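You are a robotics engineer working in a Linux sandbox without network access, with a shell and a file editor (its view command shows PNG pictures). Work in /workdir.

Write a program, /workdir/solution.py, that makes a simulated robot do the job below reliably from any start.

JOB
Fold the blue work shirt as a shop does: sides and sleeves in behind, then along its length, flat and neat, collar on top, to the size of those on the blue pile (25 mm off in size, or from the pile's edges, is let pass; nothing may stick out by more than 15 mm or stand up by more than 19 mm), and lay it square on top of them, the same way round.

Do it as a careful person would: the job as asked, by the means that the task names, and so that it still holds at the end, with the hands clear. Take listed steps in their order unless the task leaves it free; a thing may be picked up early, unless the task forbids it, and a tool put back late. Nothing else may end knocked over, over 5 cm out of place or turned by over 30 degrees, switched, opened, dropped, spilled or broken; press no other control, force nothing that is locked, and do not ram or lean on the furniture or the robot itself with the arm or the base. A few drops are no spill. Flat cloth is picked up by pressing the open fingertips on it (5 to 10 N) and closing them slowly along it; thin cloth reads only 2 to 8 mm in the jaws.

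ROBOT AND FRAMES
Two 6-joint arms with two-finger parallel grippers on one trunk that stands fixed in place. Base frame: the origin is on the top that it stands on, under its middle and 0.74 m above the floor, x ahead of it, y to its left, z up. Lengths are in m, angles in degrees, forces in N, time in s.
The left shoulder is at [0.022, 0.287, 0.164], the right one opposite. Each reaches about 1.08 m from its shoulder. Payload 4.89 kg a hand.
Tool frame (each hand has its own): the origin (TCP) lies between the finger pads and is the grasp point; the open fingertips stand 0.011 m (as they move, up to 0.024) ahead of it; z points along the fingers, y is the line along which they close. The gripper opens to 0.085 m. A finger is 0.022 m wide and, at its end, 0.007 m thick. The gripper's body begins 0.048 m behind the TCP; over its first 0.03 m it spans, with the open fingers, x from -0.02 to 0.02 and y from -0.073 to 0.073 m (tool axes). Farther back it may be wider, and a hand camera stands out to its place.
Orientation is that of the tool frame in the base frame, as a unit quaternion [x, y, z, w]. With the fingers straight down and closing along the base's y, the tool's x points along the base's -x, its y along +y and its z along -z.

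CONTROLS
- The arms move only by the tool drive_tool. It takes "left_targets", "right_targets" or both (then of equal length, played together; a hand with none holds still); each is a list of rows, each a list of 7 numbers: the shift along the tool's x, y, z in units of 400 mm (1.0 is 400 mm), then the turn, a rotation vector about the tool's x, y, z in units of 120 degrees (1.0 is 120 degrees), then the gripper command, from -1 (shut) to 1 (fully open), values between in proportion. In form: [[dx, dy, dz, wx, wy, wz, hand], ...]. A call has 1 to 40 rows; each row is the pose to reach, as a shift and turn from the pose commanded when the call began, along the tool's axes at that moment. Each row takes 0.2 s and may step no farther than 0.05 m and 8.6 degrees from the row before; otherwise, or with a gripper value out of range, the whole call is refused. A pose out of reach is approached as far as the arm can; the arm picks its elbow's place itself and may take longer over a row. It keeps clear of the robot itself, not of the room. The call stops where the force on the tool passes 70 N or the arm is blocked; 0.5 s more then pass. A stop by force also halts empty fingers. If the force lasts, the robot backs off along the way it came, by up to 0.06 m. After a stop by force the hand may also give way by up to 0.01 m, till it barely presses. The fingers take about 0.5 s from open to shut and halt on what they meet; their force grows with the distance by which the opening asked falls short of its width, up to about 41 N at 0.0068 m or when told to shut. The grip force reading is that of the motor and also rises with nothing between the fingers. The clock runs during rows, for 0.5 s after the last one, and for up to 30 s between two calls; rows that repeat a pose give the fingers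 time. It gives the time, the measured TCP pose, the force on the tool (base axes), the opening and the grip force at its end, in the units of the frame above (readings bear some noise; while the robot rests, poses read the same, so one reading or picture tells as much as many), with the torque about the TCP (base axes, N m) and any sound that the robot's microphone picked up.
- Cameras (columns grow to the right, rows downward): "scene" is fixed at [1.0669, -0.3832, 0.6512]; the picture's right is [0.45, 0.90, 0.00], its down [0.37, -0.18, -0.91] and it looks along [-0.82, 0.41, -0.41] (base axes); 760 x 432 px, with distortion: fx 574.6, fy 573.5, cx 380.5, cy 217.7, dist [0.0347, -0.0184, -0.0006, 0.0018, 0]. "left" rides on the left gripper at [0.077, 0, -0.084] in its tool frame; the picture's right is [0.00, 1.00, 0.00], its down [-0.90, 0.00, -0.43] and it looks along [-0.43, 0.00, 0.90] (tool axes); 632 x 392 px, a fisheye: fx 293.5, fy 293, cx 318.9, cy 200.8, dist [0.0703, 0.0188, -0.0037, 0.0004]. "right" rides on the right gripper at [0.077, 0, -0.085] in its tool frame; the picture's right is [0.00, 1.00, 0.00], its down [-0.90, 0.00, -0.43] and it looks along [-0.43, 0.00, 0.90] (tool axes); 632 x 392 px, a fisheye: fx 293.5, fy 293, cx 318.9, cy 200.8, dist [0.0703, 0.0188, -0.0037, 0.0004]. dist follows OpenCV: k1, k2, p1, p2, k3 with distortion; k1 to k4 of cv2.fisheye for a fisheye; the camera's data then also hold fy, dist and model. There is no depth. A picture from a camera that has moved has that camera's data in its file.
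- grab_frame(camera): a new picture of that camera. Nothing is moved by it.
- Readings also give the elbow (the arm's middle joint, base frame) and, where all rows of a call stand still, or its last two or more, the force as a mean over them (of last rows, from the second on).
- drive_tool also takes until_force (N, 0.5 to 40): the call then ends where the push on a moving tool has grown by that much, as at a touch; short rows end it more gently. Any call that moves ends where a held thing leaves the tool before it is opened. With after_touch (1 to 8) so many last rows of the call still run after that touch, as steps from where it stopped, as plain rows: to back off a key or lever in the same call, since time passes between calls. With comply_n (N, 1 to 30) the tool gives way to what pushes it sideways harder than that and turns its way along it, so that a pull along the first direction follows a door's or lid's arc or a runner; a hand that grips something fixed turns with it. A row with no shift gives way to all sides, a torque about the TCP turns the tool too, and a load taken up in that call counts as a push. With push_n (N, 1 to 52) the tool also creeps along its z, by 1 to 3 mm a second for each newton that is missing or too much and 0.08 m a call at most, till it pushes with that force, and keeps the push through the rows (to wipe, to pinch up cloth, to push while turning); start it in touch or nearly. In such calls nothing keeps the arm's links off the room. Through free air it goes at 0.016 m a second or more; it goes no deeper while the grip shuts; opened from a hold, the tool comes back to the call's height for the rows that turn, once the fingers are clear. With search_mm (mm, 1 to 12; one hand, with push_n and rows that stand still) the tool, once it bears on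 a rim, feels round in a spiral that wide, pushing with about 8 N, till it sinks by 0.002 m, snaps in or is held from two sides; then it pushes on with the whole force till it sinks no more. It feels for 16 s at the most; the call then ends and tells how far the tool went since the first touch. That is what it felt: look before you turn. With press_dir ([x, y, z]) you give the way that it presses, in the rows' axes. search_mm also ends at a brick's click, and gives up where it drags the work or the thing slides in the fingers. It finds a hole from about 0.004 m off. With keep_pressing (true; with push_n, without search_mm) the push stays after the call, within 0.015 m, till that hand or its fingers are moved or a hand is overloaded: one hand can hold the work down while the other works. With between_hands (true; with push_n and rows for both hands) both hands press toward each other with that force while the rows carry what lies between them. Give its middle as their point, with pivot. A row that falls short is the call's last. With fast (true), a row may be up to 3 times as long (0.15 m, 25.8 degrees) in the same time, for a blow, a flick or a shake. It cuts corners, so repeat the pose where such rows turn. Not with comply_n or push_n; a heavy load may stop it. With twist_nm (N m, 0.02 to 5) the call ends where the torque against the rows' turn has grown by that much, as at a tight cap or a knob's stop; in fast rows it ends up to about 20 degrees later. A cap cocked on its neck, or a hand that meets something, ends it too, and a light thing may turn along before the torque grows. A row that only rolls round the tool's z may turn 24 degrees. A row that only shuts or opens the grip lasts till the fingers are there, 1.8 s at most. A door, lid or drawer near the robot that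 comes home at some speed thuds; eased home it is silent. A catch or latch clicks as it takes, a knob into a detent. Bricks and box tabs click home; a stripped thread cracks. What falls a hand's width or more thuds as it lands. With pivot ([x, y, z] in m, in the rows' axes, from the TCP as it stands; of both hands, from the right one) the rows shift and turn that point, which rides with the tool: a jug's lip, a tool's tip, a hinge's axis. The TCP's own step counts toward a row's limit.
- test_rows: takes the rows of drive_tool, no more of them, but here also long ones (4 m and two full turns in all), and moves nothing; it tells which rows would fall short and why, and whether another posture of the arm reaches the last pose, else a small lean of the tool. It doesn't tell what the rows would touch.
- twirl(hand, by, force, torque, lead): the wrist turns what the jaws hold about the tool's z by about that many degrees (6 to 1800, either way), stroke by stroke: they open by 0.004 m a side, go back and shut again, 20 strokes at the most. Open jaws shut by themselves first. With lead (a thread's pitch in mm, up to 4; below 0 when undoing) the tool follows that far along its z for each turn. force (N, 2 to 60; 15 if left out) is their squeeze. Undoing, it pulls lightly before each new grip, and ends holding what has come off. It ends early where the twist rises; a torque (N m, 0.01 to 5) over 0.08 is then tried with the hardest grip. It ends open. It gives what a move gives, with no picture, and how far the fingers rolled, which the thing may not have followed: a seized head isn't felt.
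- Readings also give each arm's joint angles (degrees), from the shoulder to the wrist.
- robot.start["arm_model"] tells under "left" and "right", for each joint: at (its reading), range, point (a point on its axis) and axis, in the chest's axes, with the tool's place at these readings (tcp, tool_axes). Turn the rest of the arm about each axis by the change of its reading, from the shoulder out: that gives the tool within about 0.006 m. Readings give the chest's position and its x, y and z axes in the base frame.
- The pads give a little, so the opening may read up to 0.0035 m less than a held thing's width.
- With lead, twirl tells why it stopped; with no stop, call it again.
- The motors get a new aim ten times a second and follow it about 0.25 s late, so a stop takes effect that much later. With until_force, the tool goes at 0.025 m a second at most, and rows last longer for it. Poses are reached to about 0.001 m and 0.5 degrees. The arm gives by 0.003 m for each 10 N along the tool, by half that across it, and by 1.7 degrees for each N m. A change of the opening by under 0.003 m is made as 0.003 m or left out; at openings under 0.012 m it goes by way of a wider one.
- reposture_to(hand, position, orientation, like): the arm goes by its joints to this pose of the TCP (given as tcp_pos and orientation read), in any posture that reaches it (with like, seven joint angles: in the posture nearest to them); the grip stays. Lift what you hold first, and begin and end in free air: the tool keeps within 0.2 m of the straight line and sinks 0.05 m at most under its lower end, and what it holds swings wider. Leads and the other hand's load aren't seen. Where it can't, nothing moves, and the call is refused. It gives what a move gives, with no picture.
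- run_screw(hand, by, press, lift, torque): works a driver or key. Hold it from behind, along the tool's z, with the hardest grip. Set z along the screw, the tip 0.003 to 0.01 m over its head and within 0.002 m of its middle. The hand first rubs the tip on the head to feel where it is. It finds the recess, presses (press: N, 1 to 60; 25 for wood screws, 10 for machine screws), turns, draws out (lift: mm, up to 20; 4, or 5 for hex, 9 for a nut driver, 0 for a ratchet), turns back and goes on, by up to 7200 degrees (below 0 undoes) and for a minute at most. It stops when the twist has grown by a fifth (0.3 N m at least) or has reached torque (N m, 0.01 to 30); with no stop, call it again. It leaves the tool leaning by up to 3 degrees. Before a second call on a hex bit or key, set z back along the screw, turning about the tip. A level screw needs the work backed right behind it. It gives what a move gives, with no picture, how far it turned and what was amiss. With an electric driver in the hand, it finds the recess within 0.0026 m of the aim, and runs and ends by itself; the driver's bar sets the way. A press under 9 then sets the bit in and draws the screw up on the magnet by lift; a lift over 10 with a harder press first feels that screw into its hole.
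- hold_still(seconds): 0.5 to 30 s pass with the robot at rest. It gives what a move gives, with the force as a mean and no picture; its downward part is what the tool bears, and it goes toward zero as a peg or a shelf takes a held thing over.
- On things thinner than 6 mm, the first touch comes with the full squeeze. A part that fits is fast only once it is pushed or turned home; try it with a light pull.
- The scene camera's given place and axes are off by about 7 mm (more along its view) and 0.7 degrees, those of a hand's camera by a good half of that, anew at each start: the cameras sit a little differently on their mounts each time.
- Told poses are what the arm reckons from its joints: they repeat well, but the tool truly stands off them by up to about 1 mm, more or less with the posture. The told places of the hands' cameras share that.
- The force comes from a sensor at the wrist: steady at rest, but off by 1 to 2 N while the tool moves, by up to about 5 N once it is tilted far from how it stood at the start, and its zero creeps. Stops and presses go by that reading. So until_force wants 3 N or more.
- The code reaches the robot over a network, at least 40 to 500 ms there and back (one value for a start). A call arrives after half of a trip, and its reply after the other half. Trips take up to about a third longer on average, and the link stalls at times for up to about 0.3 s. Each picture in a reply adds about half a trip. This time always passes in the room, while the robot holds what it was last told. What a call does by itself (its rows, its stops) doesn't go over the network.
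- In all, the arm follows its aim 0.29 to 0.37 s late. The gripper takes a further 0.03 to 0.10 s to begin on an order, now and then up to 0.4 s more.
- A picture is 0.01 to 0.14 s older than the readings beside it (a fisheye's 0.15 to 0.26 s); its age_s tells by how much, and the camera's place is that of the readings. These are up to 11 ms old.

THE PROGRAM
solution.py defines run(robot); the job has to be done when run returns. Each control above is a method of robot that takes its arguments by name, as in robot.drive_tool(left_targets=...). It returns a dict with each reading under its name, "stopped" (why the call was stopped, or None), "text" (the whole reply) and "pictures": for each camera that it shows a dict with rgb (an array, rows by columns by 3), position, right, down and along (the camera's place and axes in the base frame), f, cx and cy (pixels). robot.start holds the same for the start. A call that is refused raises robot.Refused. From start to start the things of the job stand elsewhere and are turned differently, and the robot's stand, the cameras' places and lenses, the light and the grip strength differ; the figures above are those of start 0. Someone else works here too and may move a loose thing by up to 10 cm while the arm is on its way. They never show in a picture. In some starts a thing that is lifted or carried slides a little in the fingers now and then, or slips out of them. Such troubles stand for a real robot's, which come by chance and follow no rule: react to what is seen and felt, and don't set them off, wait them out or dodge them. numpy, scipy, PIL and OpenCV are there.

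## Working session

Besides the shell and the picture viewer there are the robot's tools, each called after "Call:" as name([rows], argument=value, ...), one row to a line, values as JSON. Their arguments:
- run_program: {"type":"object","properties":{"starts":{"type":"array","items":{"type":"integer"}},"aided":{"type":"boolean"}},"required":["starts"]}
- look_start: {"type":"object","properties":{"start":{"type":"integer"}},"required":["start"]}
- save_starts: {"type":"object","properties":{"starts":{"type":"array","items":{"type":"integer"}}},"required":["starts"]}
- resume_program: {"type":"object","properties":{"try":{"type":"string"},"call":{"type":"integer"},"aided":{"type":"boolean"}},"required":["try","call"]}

Start 0 reads:
time_s: 0.0
left_tcp_pos: [0.5429, 0.1414, 0.3293]
left_orientation: [0.0, 1.0, 0.0, 0.0]
left_wrist_force: [0.0, 0.0, 0.0]
left_torque: [0.0, 0.0, 0.0]
left_gripper_width: 0.0851
left_grip_force: 0.1
left_joint angles: [16.1, 6.7, 0.0, 85.5, 92.2, 90.0, 16.1]
left_elbow: [0.1051, 0.4, 0.586]
right_tcp_pos: [0.5755, -0.3267, 0.3522]
right_orientation: [0.001, 1.0, 0.0, 0.0]
right_wrist_force: [0.0, 0.0, 0.0]
right_torque: [0.0, 0.0, 0.0]
right_gripper_width: 0.0851
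right_grip_force: 0.0
right_joint angles: [-4.6, 1.9, 0.0, 87.2, 89.2, 90.0, -4.5]
right_elbow: [0.0749, -0.4141, 0.5891]
chest position: [0.0002, -0.0001, 0.1641]
chest axes: [[1.0, 0.0, 0.0], [0.0, 1.0, 0.0], [0.0, 0.0, 1.0]]
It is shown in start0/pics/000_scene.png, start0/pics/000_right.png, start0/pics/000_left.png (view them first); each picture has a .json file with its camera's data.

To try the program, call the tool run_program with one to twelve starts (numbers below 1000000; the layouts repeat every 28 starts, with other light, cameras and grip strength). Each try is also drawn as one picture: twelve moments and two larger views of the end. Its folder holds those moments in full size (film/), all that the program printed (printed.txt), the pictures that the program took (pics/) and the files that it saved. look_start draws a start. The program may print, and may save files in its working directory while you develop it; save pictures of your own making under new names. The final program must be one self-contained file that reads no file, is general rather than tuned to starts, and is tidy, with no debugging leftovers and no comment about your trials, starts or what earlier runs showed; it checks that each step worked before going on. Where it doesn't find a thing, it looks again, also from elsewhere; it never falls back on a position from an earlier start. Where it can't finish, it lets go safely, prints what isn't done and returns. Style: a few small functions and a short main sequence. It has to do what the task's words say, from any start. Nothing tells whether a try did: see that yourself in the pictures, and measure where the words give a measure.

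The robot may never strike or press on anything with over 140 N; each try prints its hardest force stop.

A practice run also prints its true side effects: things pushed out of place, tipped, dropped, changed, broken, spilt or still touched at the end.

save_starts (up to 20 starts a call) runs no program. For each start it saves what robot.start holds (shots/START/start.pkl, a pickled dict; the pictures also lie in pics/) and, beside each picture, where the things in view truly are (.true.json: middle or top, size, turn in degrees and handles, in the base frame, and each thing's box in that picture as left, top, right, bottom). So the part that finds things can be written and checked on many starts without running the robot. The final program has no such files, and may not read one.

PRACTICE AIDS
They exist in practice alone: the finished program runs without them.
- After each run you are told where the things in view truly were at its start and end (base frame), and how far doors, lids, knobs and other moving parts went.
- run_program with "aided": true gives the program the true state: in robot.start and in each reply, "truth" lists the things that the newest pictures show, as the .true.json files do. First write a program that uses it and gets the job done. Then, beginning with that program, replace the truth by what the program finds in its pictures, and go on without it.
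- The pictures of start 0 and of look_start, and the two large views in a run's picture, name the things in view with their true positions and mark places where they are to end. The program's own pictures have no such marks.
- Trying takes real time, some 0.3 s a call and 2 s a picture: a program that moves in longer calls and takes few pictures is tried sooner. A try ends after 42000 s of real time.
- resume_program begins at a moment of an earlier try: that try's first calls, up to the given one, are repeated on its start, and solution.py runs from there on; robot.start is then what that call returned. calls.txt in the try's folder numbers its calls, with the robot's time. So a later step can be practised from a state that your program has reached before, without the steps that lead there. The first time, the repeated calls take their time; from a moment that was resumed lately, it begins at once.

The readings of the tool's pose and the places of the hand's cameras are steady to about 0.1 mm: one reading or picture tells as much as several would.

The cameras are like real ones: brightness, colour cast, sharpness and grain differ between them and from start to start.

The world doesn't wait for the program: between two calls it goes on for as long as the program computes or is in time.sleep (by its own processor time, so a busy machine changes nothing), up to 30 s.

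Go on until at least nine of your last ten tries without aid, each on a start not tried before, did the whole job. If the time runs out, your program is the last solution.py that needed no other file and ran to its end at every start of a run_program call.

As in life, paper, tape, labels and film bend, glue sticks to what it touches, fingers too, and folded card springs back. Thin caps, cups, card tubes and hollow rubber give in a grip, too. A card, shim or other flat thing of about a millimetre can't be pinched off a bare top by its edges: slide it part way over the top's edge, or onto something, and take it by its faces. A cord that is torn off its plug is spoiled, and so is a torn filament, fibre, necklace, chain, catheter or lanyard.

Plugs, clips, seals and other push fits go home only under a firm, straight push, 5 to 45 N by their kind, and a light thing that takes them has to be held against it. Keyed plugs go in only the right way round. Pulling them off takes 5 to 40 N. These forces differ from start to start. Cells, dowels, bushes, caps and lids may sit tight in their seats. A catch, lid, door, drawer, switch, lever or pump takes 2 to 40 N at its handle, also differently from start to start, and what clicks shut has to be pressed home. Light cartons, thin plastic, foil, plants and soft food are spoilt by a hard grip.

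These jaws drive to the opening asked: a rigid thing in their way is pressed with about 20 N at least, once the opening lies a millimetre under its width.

```bash
cd /workdir; ls -laR . | head -50; cat start0/pics/*.json; nproc; free -g; python3 -V; pip list 2>/dev/null
```

```text
.:
total 16
drwxr-xr-x  4 agent agent 4096 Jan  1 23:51 .
drwxr-xr-x 22 root  root  4096 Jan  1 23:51 ..
drwxr-xr-x  2 agent agent 4096 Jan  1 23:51 pics
drwxr-xr-x  3 agent agent 4096 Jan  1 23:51 start0

./pics:
total 8
drwxr-xr-x 2 agent agent 4096 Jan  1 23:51 .
drwxr-xr-x 4 agent agent 4096 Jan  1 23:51 ..

./start0:
total 12
drwxr-xr-x 3 agent agent 4096 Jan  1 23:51 .
drwxr-xr-x 4 agent agent 4096 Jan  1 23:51 ..
drwxr-xr-x 2 agent agent 4096 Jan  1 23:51 pics

./start0/pics:
total 1020
drwxr-xr-x 2 agent agent   4096 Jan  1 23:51 .
drwxr-xr-x 3 agent agent   4096 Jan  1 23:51 ..
-rw-r--r-- 1 agent agent    269 Jan  1  1970 000_left.json
-rw-r--r-- 1 agent agent 306728 Jan  1  1970 000_left.png
-rw-r--r-- 1 agent agent    271 Jan  1  1970 000_right.json
-rw-r--r-- 1 agent agent 271369 Jan  1  1970 000_right.png
-rw-r--r-- 1 agent agent    277 Jan  1  1970 000_scene.json
-rw-r--r-- 1 agent agent 442118 Jan  1  1970 000_scene.png
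{"position": [0.4642, 0.1415, 0.4126], "right": [0.0001, 1.0, -0.0004], "down": [0.903, 0.0001, 0.4296], "along": [0.4296, -0.0004, -0.903], "f": 293.5, "cx": 318.9, "cy": 200.8, "fy": 293.0, "dist": [0.0703, 0.0188, -0.0037, 0.0004], "model": "fisheye", "age_s": 0.16}{"position": [0.4989, -0.326, 0.4358], "right": [0.0013, 1.0, -0.0007], "down": [0.903, -0.0009, 0.4295], "along": [0.4295, -0.0012, -0.903], "f": 293.5, "cx": 318.9, "cy": 200.8, "fy": 293.0, "dist": [0.0703, 0.0188, -0.0037, 0.0004], "model": "fisheye", "age_s": 0.242}{"position": [1.0669, -0.3832, 0.6512], "right": [0.4455, 0.8953, 0.0], "down": [0.3666, -0.1824, -0.9123], "along": [-0.8168, 0.4064, -0.4095], "f": 574.6, "cx": 380.5, "cy": 217.7, "fy": 573.5, "dist": [0.0347, -0.0184, -0.0006, 0.0018, 0], "model": "radial", "age_s": 0.076}2
               total        used        free      shared  buff/cache   available
Mem:               3           0           3           0           0           3
Swap:              0           0           0
Python 3.13.15
```

View /workdir/start0/pics/000_scene.png

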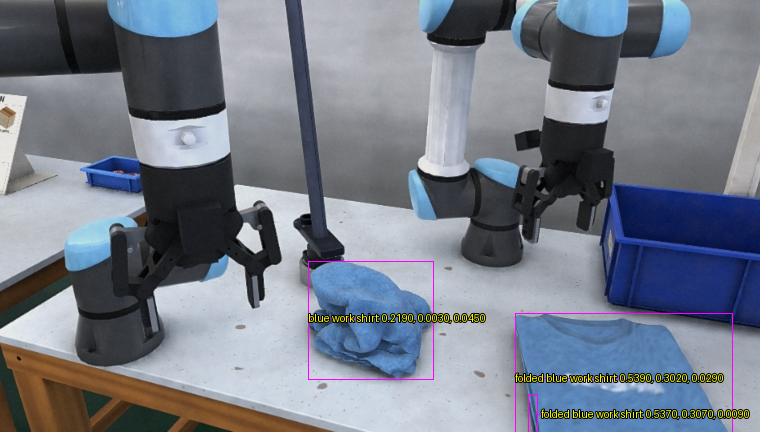

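View /workdir/start0/pics/000_left.png

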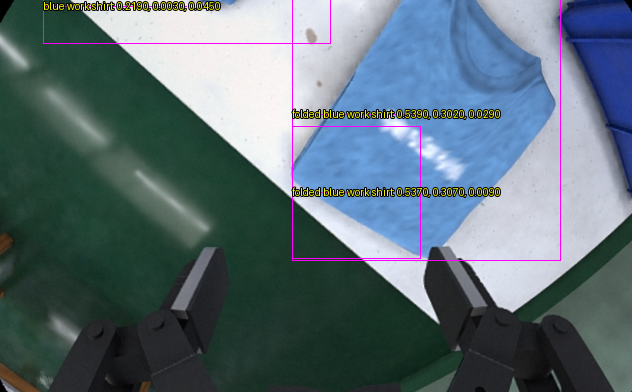

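View /workdir/start0/pics/000_right.png

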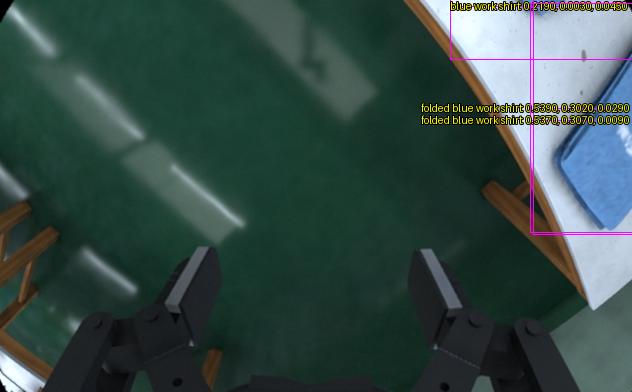

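Call:
save_starts(starts=[0,1,2,3,4,5,6,7,8,9,10,11,12,13])

```text
shots/0: start.pkl, pics/000_scene.true.json, pics/000_right.true.json, pics/000_left.true.json
shots/1: start.pkl, pics/000_scene.true.json, pics/000_right.true.json, pics/000_left.true.json
shots/2: start.pkl, pics/000_scene.true.json, pics/000_right.true.json, pics/000_left.true.json
shots/3: start.pkl, pics/000_scene.true.json, pics/000_right.true.json, pics/000_left.true.json
shots/4: start.pkl, pics/000_scene.true.json, pics/000_right.true.json, pics/000_left.true.json
shots/5: start.pkl, pics/000_scene.true.json, pics/000_right.true.json, pics/000_left.true.json
shots/6: start.pkl, pics/000_scene.true.json, pics/000_right.true.json, pics/000_left.true.json
shots/7: start.pkl, pics/000_scene.true.json, pics/000_right.true.json, pics/000_left.true.json
shots/8: start.pkl, pics/000_scene.true.json, pics/000_right.true.json, pics/000_left.true.json
shots/9: start.pkl, pics/000_scene.true.json, pics/000_right.true.json, pics/000_left.true.json
shots/10: start.pkl, pics/000_scene.true.json, pics/000_right.true.json, pics/000_left.true.json
shots/11: start.pkl, pics/000_scene.true.json, pics/000_right.true.json, pics/000_left.true.json
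shots/12: start.pkl, pics/000_scene.true.json, pics/000_right.true.json, pics/000_left.true.json
shots/13: start.pkl, pics/000_scene.true.json, pics/000_right.true.json, pics/000_left.true.json
```

Call:
save_starts(starts=[14,15,16,17,18,19,20,21,22,23,24,25,26,27])

```text
shots/14: start.pkl, pics/000_scene.true.json, pics/000_right.true.json, pics/000_left.true.json
shots/15: start.pkl, pics/000_scene.true.json, pics/000_right.true.json, pics/000_left.true.json
shots/16: start.pkl, pics/000_scene.true.json, pics/000_right.true.json, pics/000_left.true.json
shots/17: start.pkl, pics/000_scene.true.json, pics/000_right.true.json, pics/000_left.true.json
shots/18: start.pkl, pics/000_scene.true.json, pics/000_right.true.json, pics/000_left.true.json
shots/19: start.pkl, pics/000_scene.true.json, pics/000_right.true.json, pics/000_left.true.json
shots/20: start.pkl, pics/000_scene.true.json, pics/000_right.true.json, pics/000_left.true.json
shots/21: start.pkl, pics/000_scene.true.json, pics/000_right.true.json, pics/000_left.true.json
shots/22: start.pkl, pics/000_scene.true.json, pics/000_right.true.json, pics/000_left.true.json
shots/23: start.pkl, pics/000_scene.true.json, pics/000_right.true.json, pics/000_left.true.json
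shots/24: start.pkl, pics/000_scene.true.json, pics/000_right.true.json, pics/000_left.true.json
shots/25: start.pkl, pics/000_scene.true.json, pics/000_right.true.json, pics/000_left.true.json
shots/26: start.pkl, pics/000_scene.true.json, pics/000_right.true.json, pics/000_left.true.json
shots/27: start.pkl, pics/000_scene.true.json, pics/000_right.true.json, pics/000_left.true.json
```

Call:
look_start(start=1)

```text
time_s: 0.0
left_tcp_pos: [0.5388, 0.1566, 0.3102]
left_orientation: [0.0, 1.0, 0.0, 0.0]
left_wrist_force: [0.0, 0.0, 0.0]
left_torque: [0.0, 0.0, 0.0]
left_gripper_width: 0.0851
left_grip_force: 0.1
left_joint angles: [14.6, 5.3, 0.0, 89.8, 95.1, 90.0, 14.6]
left_elbow: [0.096, 0.4031, 0.587]
right_tcp_pos: [0.607, -0.3579, 0.3425]
right_orientation: [0.0, 1.0, 0.0, -0.001]
right_wrist_force: [0.0, 0.0, 0.0]
right_torque: [0.0, 0.0, 0.0]
right_gripper_width: 0.0851
right_grip_force: 0.0
right_joint angles: [-7.6, 5.7, 0.0, 84.6, 90.3, 90.0, -7.6]
right_elbow: [0.1028, -0.4189, 0.5871]
chest position: [-0.0002, 0.0001, 0.1641]
chest axes: [[1.0, 0.0, 0.0], [0.0, 1.0, 0.0], [0.0, 0.0, 1.0]]
pictures: runs/003_start1/pics/000_scene.png, runs/003_start1/pics/000_right.png, runs/003_start1/pics/000_left.png
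```

```bash
cd /workdir; cat shots/0/pics/*.true.json; echo; python3 -c "
import pickle
s=pickle.load(open('shots/0/start.pkl','rb'))
for k,v in s.items():
    if k=='pictures':
        for c,p in v.items(): print(c,{a:(b if a!='rgb' else b.shape) for a,b in p.items()})
    else: print(k,v)
"
mkdir -p v
cat > montage.py <<'E'
import sys,cv2,numpy as np
def montage(ims,cols,out,w=None,labels=None):
    ims=[cv2.imread(i) if isinstance(i,str) else i for i in ims]
    if w: ims=[cv2.resize(i,(w,int(i.shape[0]*w/i.shape[1])),interpolation=cv2.INTER_AREA) for i in ims]
    H=max(i.shape[0] for i in ims);W=max(i.shape[1] for i in ims)
    rows=(len(ims)+cols-1)//cols
    M=np.zeros((rows*H,cols*W,3),np.uint8)
    for k,i in enumerate(ims):
        if i.ndim==2: i=cv2.cvtColor(i,cv2.COLOR_GRAY2BGR)
        i=i.copy()
        cv2.putText(i,str(labels[k] if labels else k),(4,16),0,0.55,(0,0,255),2)
        M[k//cols*H:k//cols*H+i.shape[0],k%cols*W:k%cols*W+i.shape[1]]=i
    cv2.imwrite(out,M)
if __name__=='__main__':
    import os
    montage(sys.argv[4:],int(sys.argv[2]),sys.argv[1],int(sys.argv[3]),[os.path.basename(a)[:-4] for a in sys.argv[4:]])
E
python3 -c "
from montage import *
montage([f'shots/{i}/pics/000_scene.png' for i in range(12)],3,'v/a.png',600)
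montage([f'shots/{i}/pics/000_scene.png' for i in range(12,28)],4,'v/b.png',480,list(range(12,28)))
"; python3 -c "
import cv2,scipy,numpy;print(cv2.__version__,scipy.__version__,numpy.__version__)"; which gcc g++ cc clang; python3 -c "help('modules')" 2>/dev/null | tail -80
```

```text
{"time_s": 0.0, "things": [{"name": "blue work shirt", "centre": [0.219, 0.003, 0.045], "corners": [[0.116, -0.002, 0.09], [0.242, -0.104, 0.001], [0.378, -0.006, 0.002], [0.224, 0.15, 0.001]], "top_z": 0.133, "own_corners": [[0.213, -0.007, 0.055], [0.303, -0.017, 0.001], [0.234, -0.018, 0.001], [0.263, 0.121, 0.001]], "lies_open": 0.13, "neck": [0.237, 0.037, 0.004], "box": [43, -170, 330, 43]}, {"name": "folded blue work shirt", "centre": [0.539, 0.302, 0.029], "size": [0.286, 0.372, 0.02], "yaw": 58.0, "tilt": 0, "foot_top_z": [0.02, 0.039], "box": [292, -30, 560, 260]}, {"name": "folded blue work shirt", "centre": [0.537, 0.307, 0.009], "size": [0.286, 0.372, 0.02], "yaw": 55.0, "tilt": 0, "foot_top_z": [-0.004, 0.022], "box": [292, 126, 420, 258]}]}{"time_s": 0.0, "things": [{"name": "blue work shirt", "centre": [0.219, 0.003, 0.045], "corners": [[0.116, -0.002, 0.09], [0.242, -0.104, 0.001], [0.378, -0.006, 0.002], [0.224, 0.15, 0.001]], "top_z": 0.133, "own_corners": [[0.213, -0.007, 0.055], [0.303, -0.017, 0.001], [0.234, -0.018, 0.001], [0.263, 0.121, 0.001]], "lies_open": 0.13, "neck": [0.237, 0.037, 0.004], "box": [450, -156, 670, 59]}, {"name": "folded blue work shirt", "centre": [0.539, 0.302, 0.029], "size": [0.286, 0.372, 0.02], "yaw": 58.0, "tilt": 0, "foot_top_z": [0.02, 0.039], "box": [533, -12, 690, 234]}, {"name": "folded blue work shirt", "centre": [0.537, 0.307, 0.009], "size": [0.286, 0.372, 0.02], "yaw": 55.0, "tilt": 0, "foot_top_z": [-0.004, 0.022], "box": [530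, 3, 660, 232]}]}{"time_s": 0.0, "things": [{"name": "blue work shirt", "centre": [0.219, 0.003, 0.045], "corners": [[0.116, -0.002, 0.09], [0.242, -0.104, 0.001], [0.378, -0.006, 0.002], [0.224, 0.15, 0.001]], "top_z": 0.133, "own_corners": [[0.213, -0.007, 0.055], [0.303, -0.017, 0.001], [0.234, -0.018, 0.001], [0.263, 0.121, 0.001]], "lies_open": 0.13, "neck": [0.237, 0.037, 0.004], "box": [308, 261, 433, 379]}, {"name": "folded blue work shirt", "centre": [0.539, 0.302, 0.029], "size": [0.286, 0.372, 0.02], "yaw": 58.0, "tilt": 0, "foot_top_z": [0.02, 0.039], "box": [515, 313, 732, 438]}, {"name": "folded blue work shirt", "centre": [0.537, 0.307, 0.009], "size": [0.286, 0.372, 0.02], "yaw": 55.0, "tilt": 0, "foot_top_z": [-0.004, 0.022], "box": [528, 394, 537, 436]}]}
stopped None
text time_s: 0.0
left_tcp_pos: [0.5429, 0.1414, 0.3293]
left_orientation: [0.0, 1.0, 0.0, 0.0]
left_wrist_force: [0.0, 0.0, 0.0]
left_torque: [0.0, 0.0, 0.0]
left_gripper_width: 0.0851
left_grip_force: 0.1
left_joint angles: [16.1, 6.7, 0.0, 85.5, 92.2, 90.0, 16.1]
left_elbow: [0.1051, 0.4, 0.586]
right_tcp_pos: [0.5755, -0.3267, 0.3522]
right_orientation: [0.001, 1.0, 0.0, 0.0]
right_wrist_force: [0.0, 0.0, 0.0]
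right_torque: [0.0, 0.0, 0.0]
right_gripper_width: 0.0851
right_grip_force: 0.0
right_joint angles: [-4.6, 1.9, 0.0, 87.2, 89.2, 90.0, -4.5]
right_elbow: [0.0749, -0.4141, 0.5891]
chest position: [0.0002, -0.0001, 0.1641]
chest axes: [[1.0, 0.0, 0.0], [0.0, 1.0, 0.0], [0.0, 0.0, 1.0]]
time_s 0.0
left_tcp_pos [0.5429, 0.1414, 0.3293]
left_orientation [0.0, 1.0, 0.0, 0.0]
left_wrist_force [0.0, 0.0, 0.0]
left_torque [0.0, 0.0, 0.0]
left_gripper_width 0.0851
left_grip_force 0.1
left_joint angles [16.1, 6.7, 0.0, 85.5, 92.2, 90.0, 16.1]
left_elbow [0.1051, 0.4, 0.586]
right_tcp_pos [0.5755, -0.3267, 0.3522]
right_orientation [0.001, 1.0, 0.0, 0.0]
right_wrist_force [0.0, 0.0, 0.0]
right_torque [0.0, 0.0, 0.0]
right_gripper_width 0.0851
right_grip_force 0.0
right_joint angles [-4.6, 1.9, 0.0, 87.2, 89.2, 90.0, -4.5]
right_elbow [0.0749, -0.4141, 0.5891]
chest position [0.0002, -0.0001, 0.1641]
chest axes [[1.0, 0.0, 0.0], [0.0, 1.0, 0.0], [0.0, 0.0, 1.0]]
scene {'position': array([ 1.0669, -0.3832,  0.6512]), 'right': array([0.4455, 0.8953, 0.    ]), 'down': array([ 0.3666, -0.1824, -0.9123]), 'along': array([-0.8168,  0.4064, -0.4095]), 'f': 574.6, 'cx': 380.5, 'cy': 217.7, 'fy': 573.5, 'dist': array([ 0.0347, -0.0184, -0.0006,  0.0018,  0.    ]), 'model': 'radial', 'age_s': 0.076, 'rgb': (432, 760, 3)}
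right {'position': array([ 0.4989, -0.326 ,  0.4358]), 'right': array([ 1.3e-03,  1.0e+00, -7.0e-04]), 'down': array([ 9.030e-01, -9.000e-04,  4.295e-01]), 'along': array([ 0.4295, -0.0012, -0.903 ]), 'f': 293.5, 'cx': 318.9, 'cy': 200.8, 'fy': 293.0, 'dist': array([ 0.0703,  0.0188, -0.0037,  0.0004]), 'model': 'fisheye', 'age_s': 0.242, 'rgb': (392, 632, 3)}
left {'position': array([0.4642, 0.1415, 0.4126]), 'right': array([ 1.e-04,  1.e+00, -4.e-04]), 'down': array([9.030e-01, 1.000e-04, 4.296e-01]), 'along': array([ 4.296e-01, -4.000e-04, -9.030e-01]), 'f': 293.5, 'cx': 318.9, 'cy': 200.8, 'fy': 293.0, 'dist': array([ 0.0703,  0.0188, -0.0037,  0.0004]), 'model': 'fisheye', 'age_s': 0.16, 'rgb': (392, 632, 3)}
arm_model {'left': {'at': [16.06, 6.66, 0.0, 85.49, 92.17, 89.99, 16.05], 'range': [[-170.0, 170.0], [-95.0, 112.0], [0.0, 0.0], [2.0, 164.0], [-66.0, 273.0], [-170.0, 170.0], [-175.0, 175.0]], 'point': [[0.06, 0.42, 0.0], [0.0218, 0.2874, 0.0], [0.0218, 0.2874, 0.0], [0.1054, 0.3996, 0.4222], [0.4819, 0.2913, 0.4074], [0.4468, 0.1692, 0.4074], [0.5429, 0.1416, 0.3074]], 'axis': [[0.0, 0.0, -1.0], [0.2766, 0.961, 0.0], [0.0, 0.0, 0.0], [0.2766, 0.961, 0.0], [-0.2766, -0.961, 0.0], [0.961, -0.2766, 0.0002], [-0.0002, 0.0002, 1.0]], 'slides': [False, False, False, False, False, False, False], 'tcp': [0.5429, 0.1415, 0.1654], 'tool_axes': [[-1.0, 0.0001, -0.0002], [0.0001, 1.0, -0.0002], [0.0002, -0.0002, -1.0]]}, 'right': {'at': [-4.56, 1.95, 0.0, 87.23, 89.16, 90.03, -4.47], 'range': [[-170.0, 170.0], [-95.0, 112.0], [0.0, 0.0], [2.0, 164.0], [-66.0, 273.0], [-170.0, 170.0], [-175.0, 175.0]], 'point': [[0.06, -0.42, 0.0], [0.071, -0.2824, 0.0], [0.071, -0.2824, 0.0], [0.075, -0.4142, 0.4248], [0.4657, -0.4453, 0.4304], [0.4758, -0.3187, 0.4304], [0.5754, -0.3267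, 0.3304]], 'axis': [[0.0, 0.0, 1.0], [0.0795, 0.9968, 0.0], [0.0, 0.0, 0.0], [0.0795, 0.9968, 0.0], [-0.0795, -0.9968, 0.0], [-0.9968, 0.0795, 0.0003], [-0.0003, -0.0005, -1.0]], 'slides': [False, False, False, False, False, False, False], 'tcp': [0.5754, -0.3268, 0.1884], 'tool_axes': [[-1.0, 0.0015, 0.0003], [0.0015, 1.0, -0.0005], [-0.0003, -0.0005, -1.0]]}}
4.12.0 1.16.1 2.3.5
__hello__           _struct             fsspec              runpy
__phello__          _suggestions        ftplib              sched
_abc                _symtable           functools           scipy
_aix_support        _sysconfig          gc                  secrets
_android_support    _sysconfigdata__linux_x86_64-linux-gnu genericpath         select
_apple_support      _testbuffer         getopt              selectors
_ast                _testcapi           getpass             shelve
_asyncio            _testclinic         gettext             shlex
_bisect             _testclinic_limited glfw                shutil
_blake2             _testexternalinspection glob                signal
_bz2                _testimportmultiple graphlib            site
_codecs             _testinternalcapi   grp                 smtplib
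_codecs_cn          _testlimitedcapi    gzip                socket
_codecs_hk          _testmultiphase     hashlib             socketserver
_codecs_iso2022     _testsinglephase    heapq               sqlite3
_codecs_jp          _thread             hmac                sre_compile
_codecs_kr          _threading_local    html                sre_constants
_codecs_tw          _tokenize           http                sre_parse
_collections        _tracemalloc        idlelib             ssl
_collections_abc    _typing             imaplib             stat
_colorize           _uuid               importlib           statistics
_compat_pickle      _warnings           importlib_resources string
_compression        _weakref            inspect             stringprep
_contextvars        _weakrefset         io                  struct
_csv                _xxtestfuzz         ipaddress           subprocess
_ctypes             _zoneinfo           itertools           symtable
_ctypes_test        abc                 json                sys
_curses             absl                keyword             sysconfig
_curses_panel       antigravity         linecache           syslog
_datetime           argparse            locale              tabnanny
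_dbm                array               logging             tarfile
_decimal            ast                 lzma                tempfile
_elementtree        asyncio             mailbox             termios
_functools          atexit              marshal             test
_gdbm               base64              math                textwrap
_hashlib            bdb                 mimetypes           this
_heapq              binascii            mmap                threading
_imp                bisect              modulefinder        time
_interpchannels     builtins            montage             timeit
_interpqueues       bz2                 mujoco              tkinter
_interpreters       cProfile            multiprocessing     token
_io                 calendar            netrc               tokenize
_ios_support        cmath               ntpath              tomllib
_json               cmd                 nturl2path          trace
_locale             code                numbers             traceback
_lsprof             codecs              numpy               tracemalloc
_lzma               codeop              opcode              tty
_markupbase         collections         operator            turtle
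_md5                colorsys            optparse            turtledemo
_multibytecodec     compileall          os                  types
_multiprocessing    concurrent          pathlib             typing
_opcode             configparser        pdb                 typing_extensions
_opcode_metadata    contextlib          pickle              unicodedata
_operator           contextvars         pickletools         unittest
_osx_support        copy                pkgutil             urllib
_pickle             copyreg             platform            uuid
_posixshmem         csv                 plistlib            venv
_posixsubprocess    ctypes              poplib              warnings
_py_abc             curses              posix               wave
_pydatetime         cv2                 posixpath           weakref
_pydecimal          dataclasses         pprint              webbrowser
_pyio               datetime            profile             wsgiref
_pylong             dbm                 pstats              xml
_pyrepl             decimal             pty                 xmlrpc
_queue              difflib             pwd                 xxlimited
_random             dis                 py_compile          xxlimited_35
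_sha1               doctest             pyclbr              xxsubtype
_sha2               email               pydoc               zipapp
_sha3               encodings           pydoc_data          zipfile
_signal             ensurepip           pyexpat             zipimport
_sitebuiltins       enum                queue               zipp
_socket             errno               quopri              zlib
_sqlite3            etils               random              zoneinfo
_sre                faulthandler        re                  
_ssl                fcntl               readline            
_stat               filecmp             reprlib             

Enter any module name to get more help.  Or, type "modules spam" to search
for modules whose name or summary contain the string "spam".
which: no gcc in (/usr/local/sbin:/usr/local/bin:/usr/sbin:/usr/bin:/sbin:/bin)
which: no g++ in (/usr/local/sbin:/usr/local/bin:/usr/sbin:/usr/bin:/sbin:/bin)
which: no cc in (/usr/local/sbin:/usr/local/bin:/usr/sbin:/usr/bin:/sbin:/bin)
which: no clang in (/usr/local/sbin:/usr/local/bin:/usr/sbin:/usr/bin:/sbin:/bin)
```

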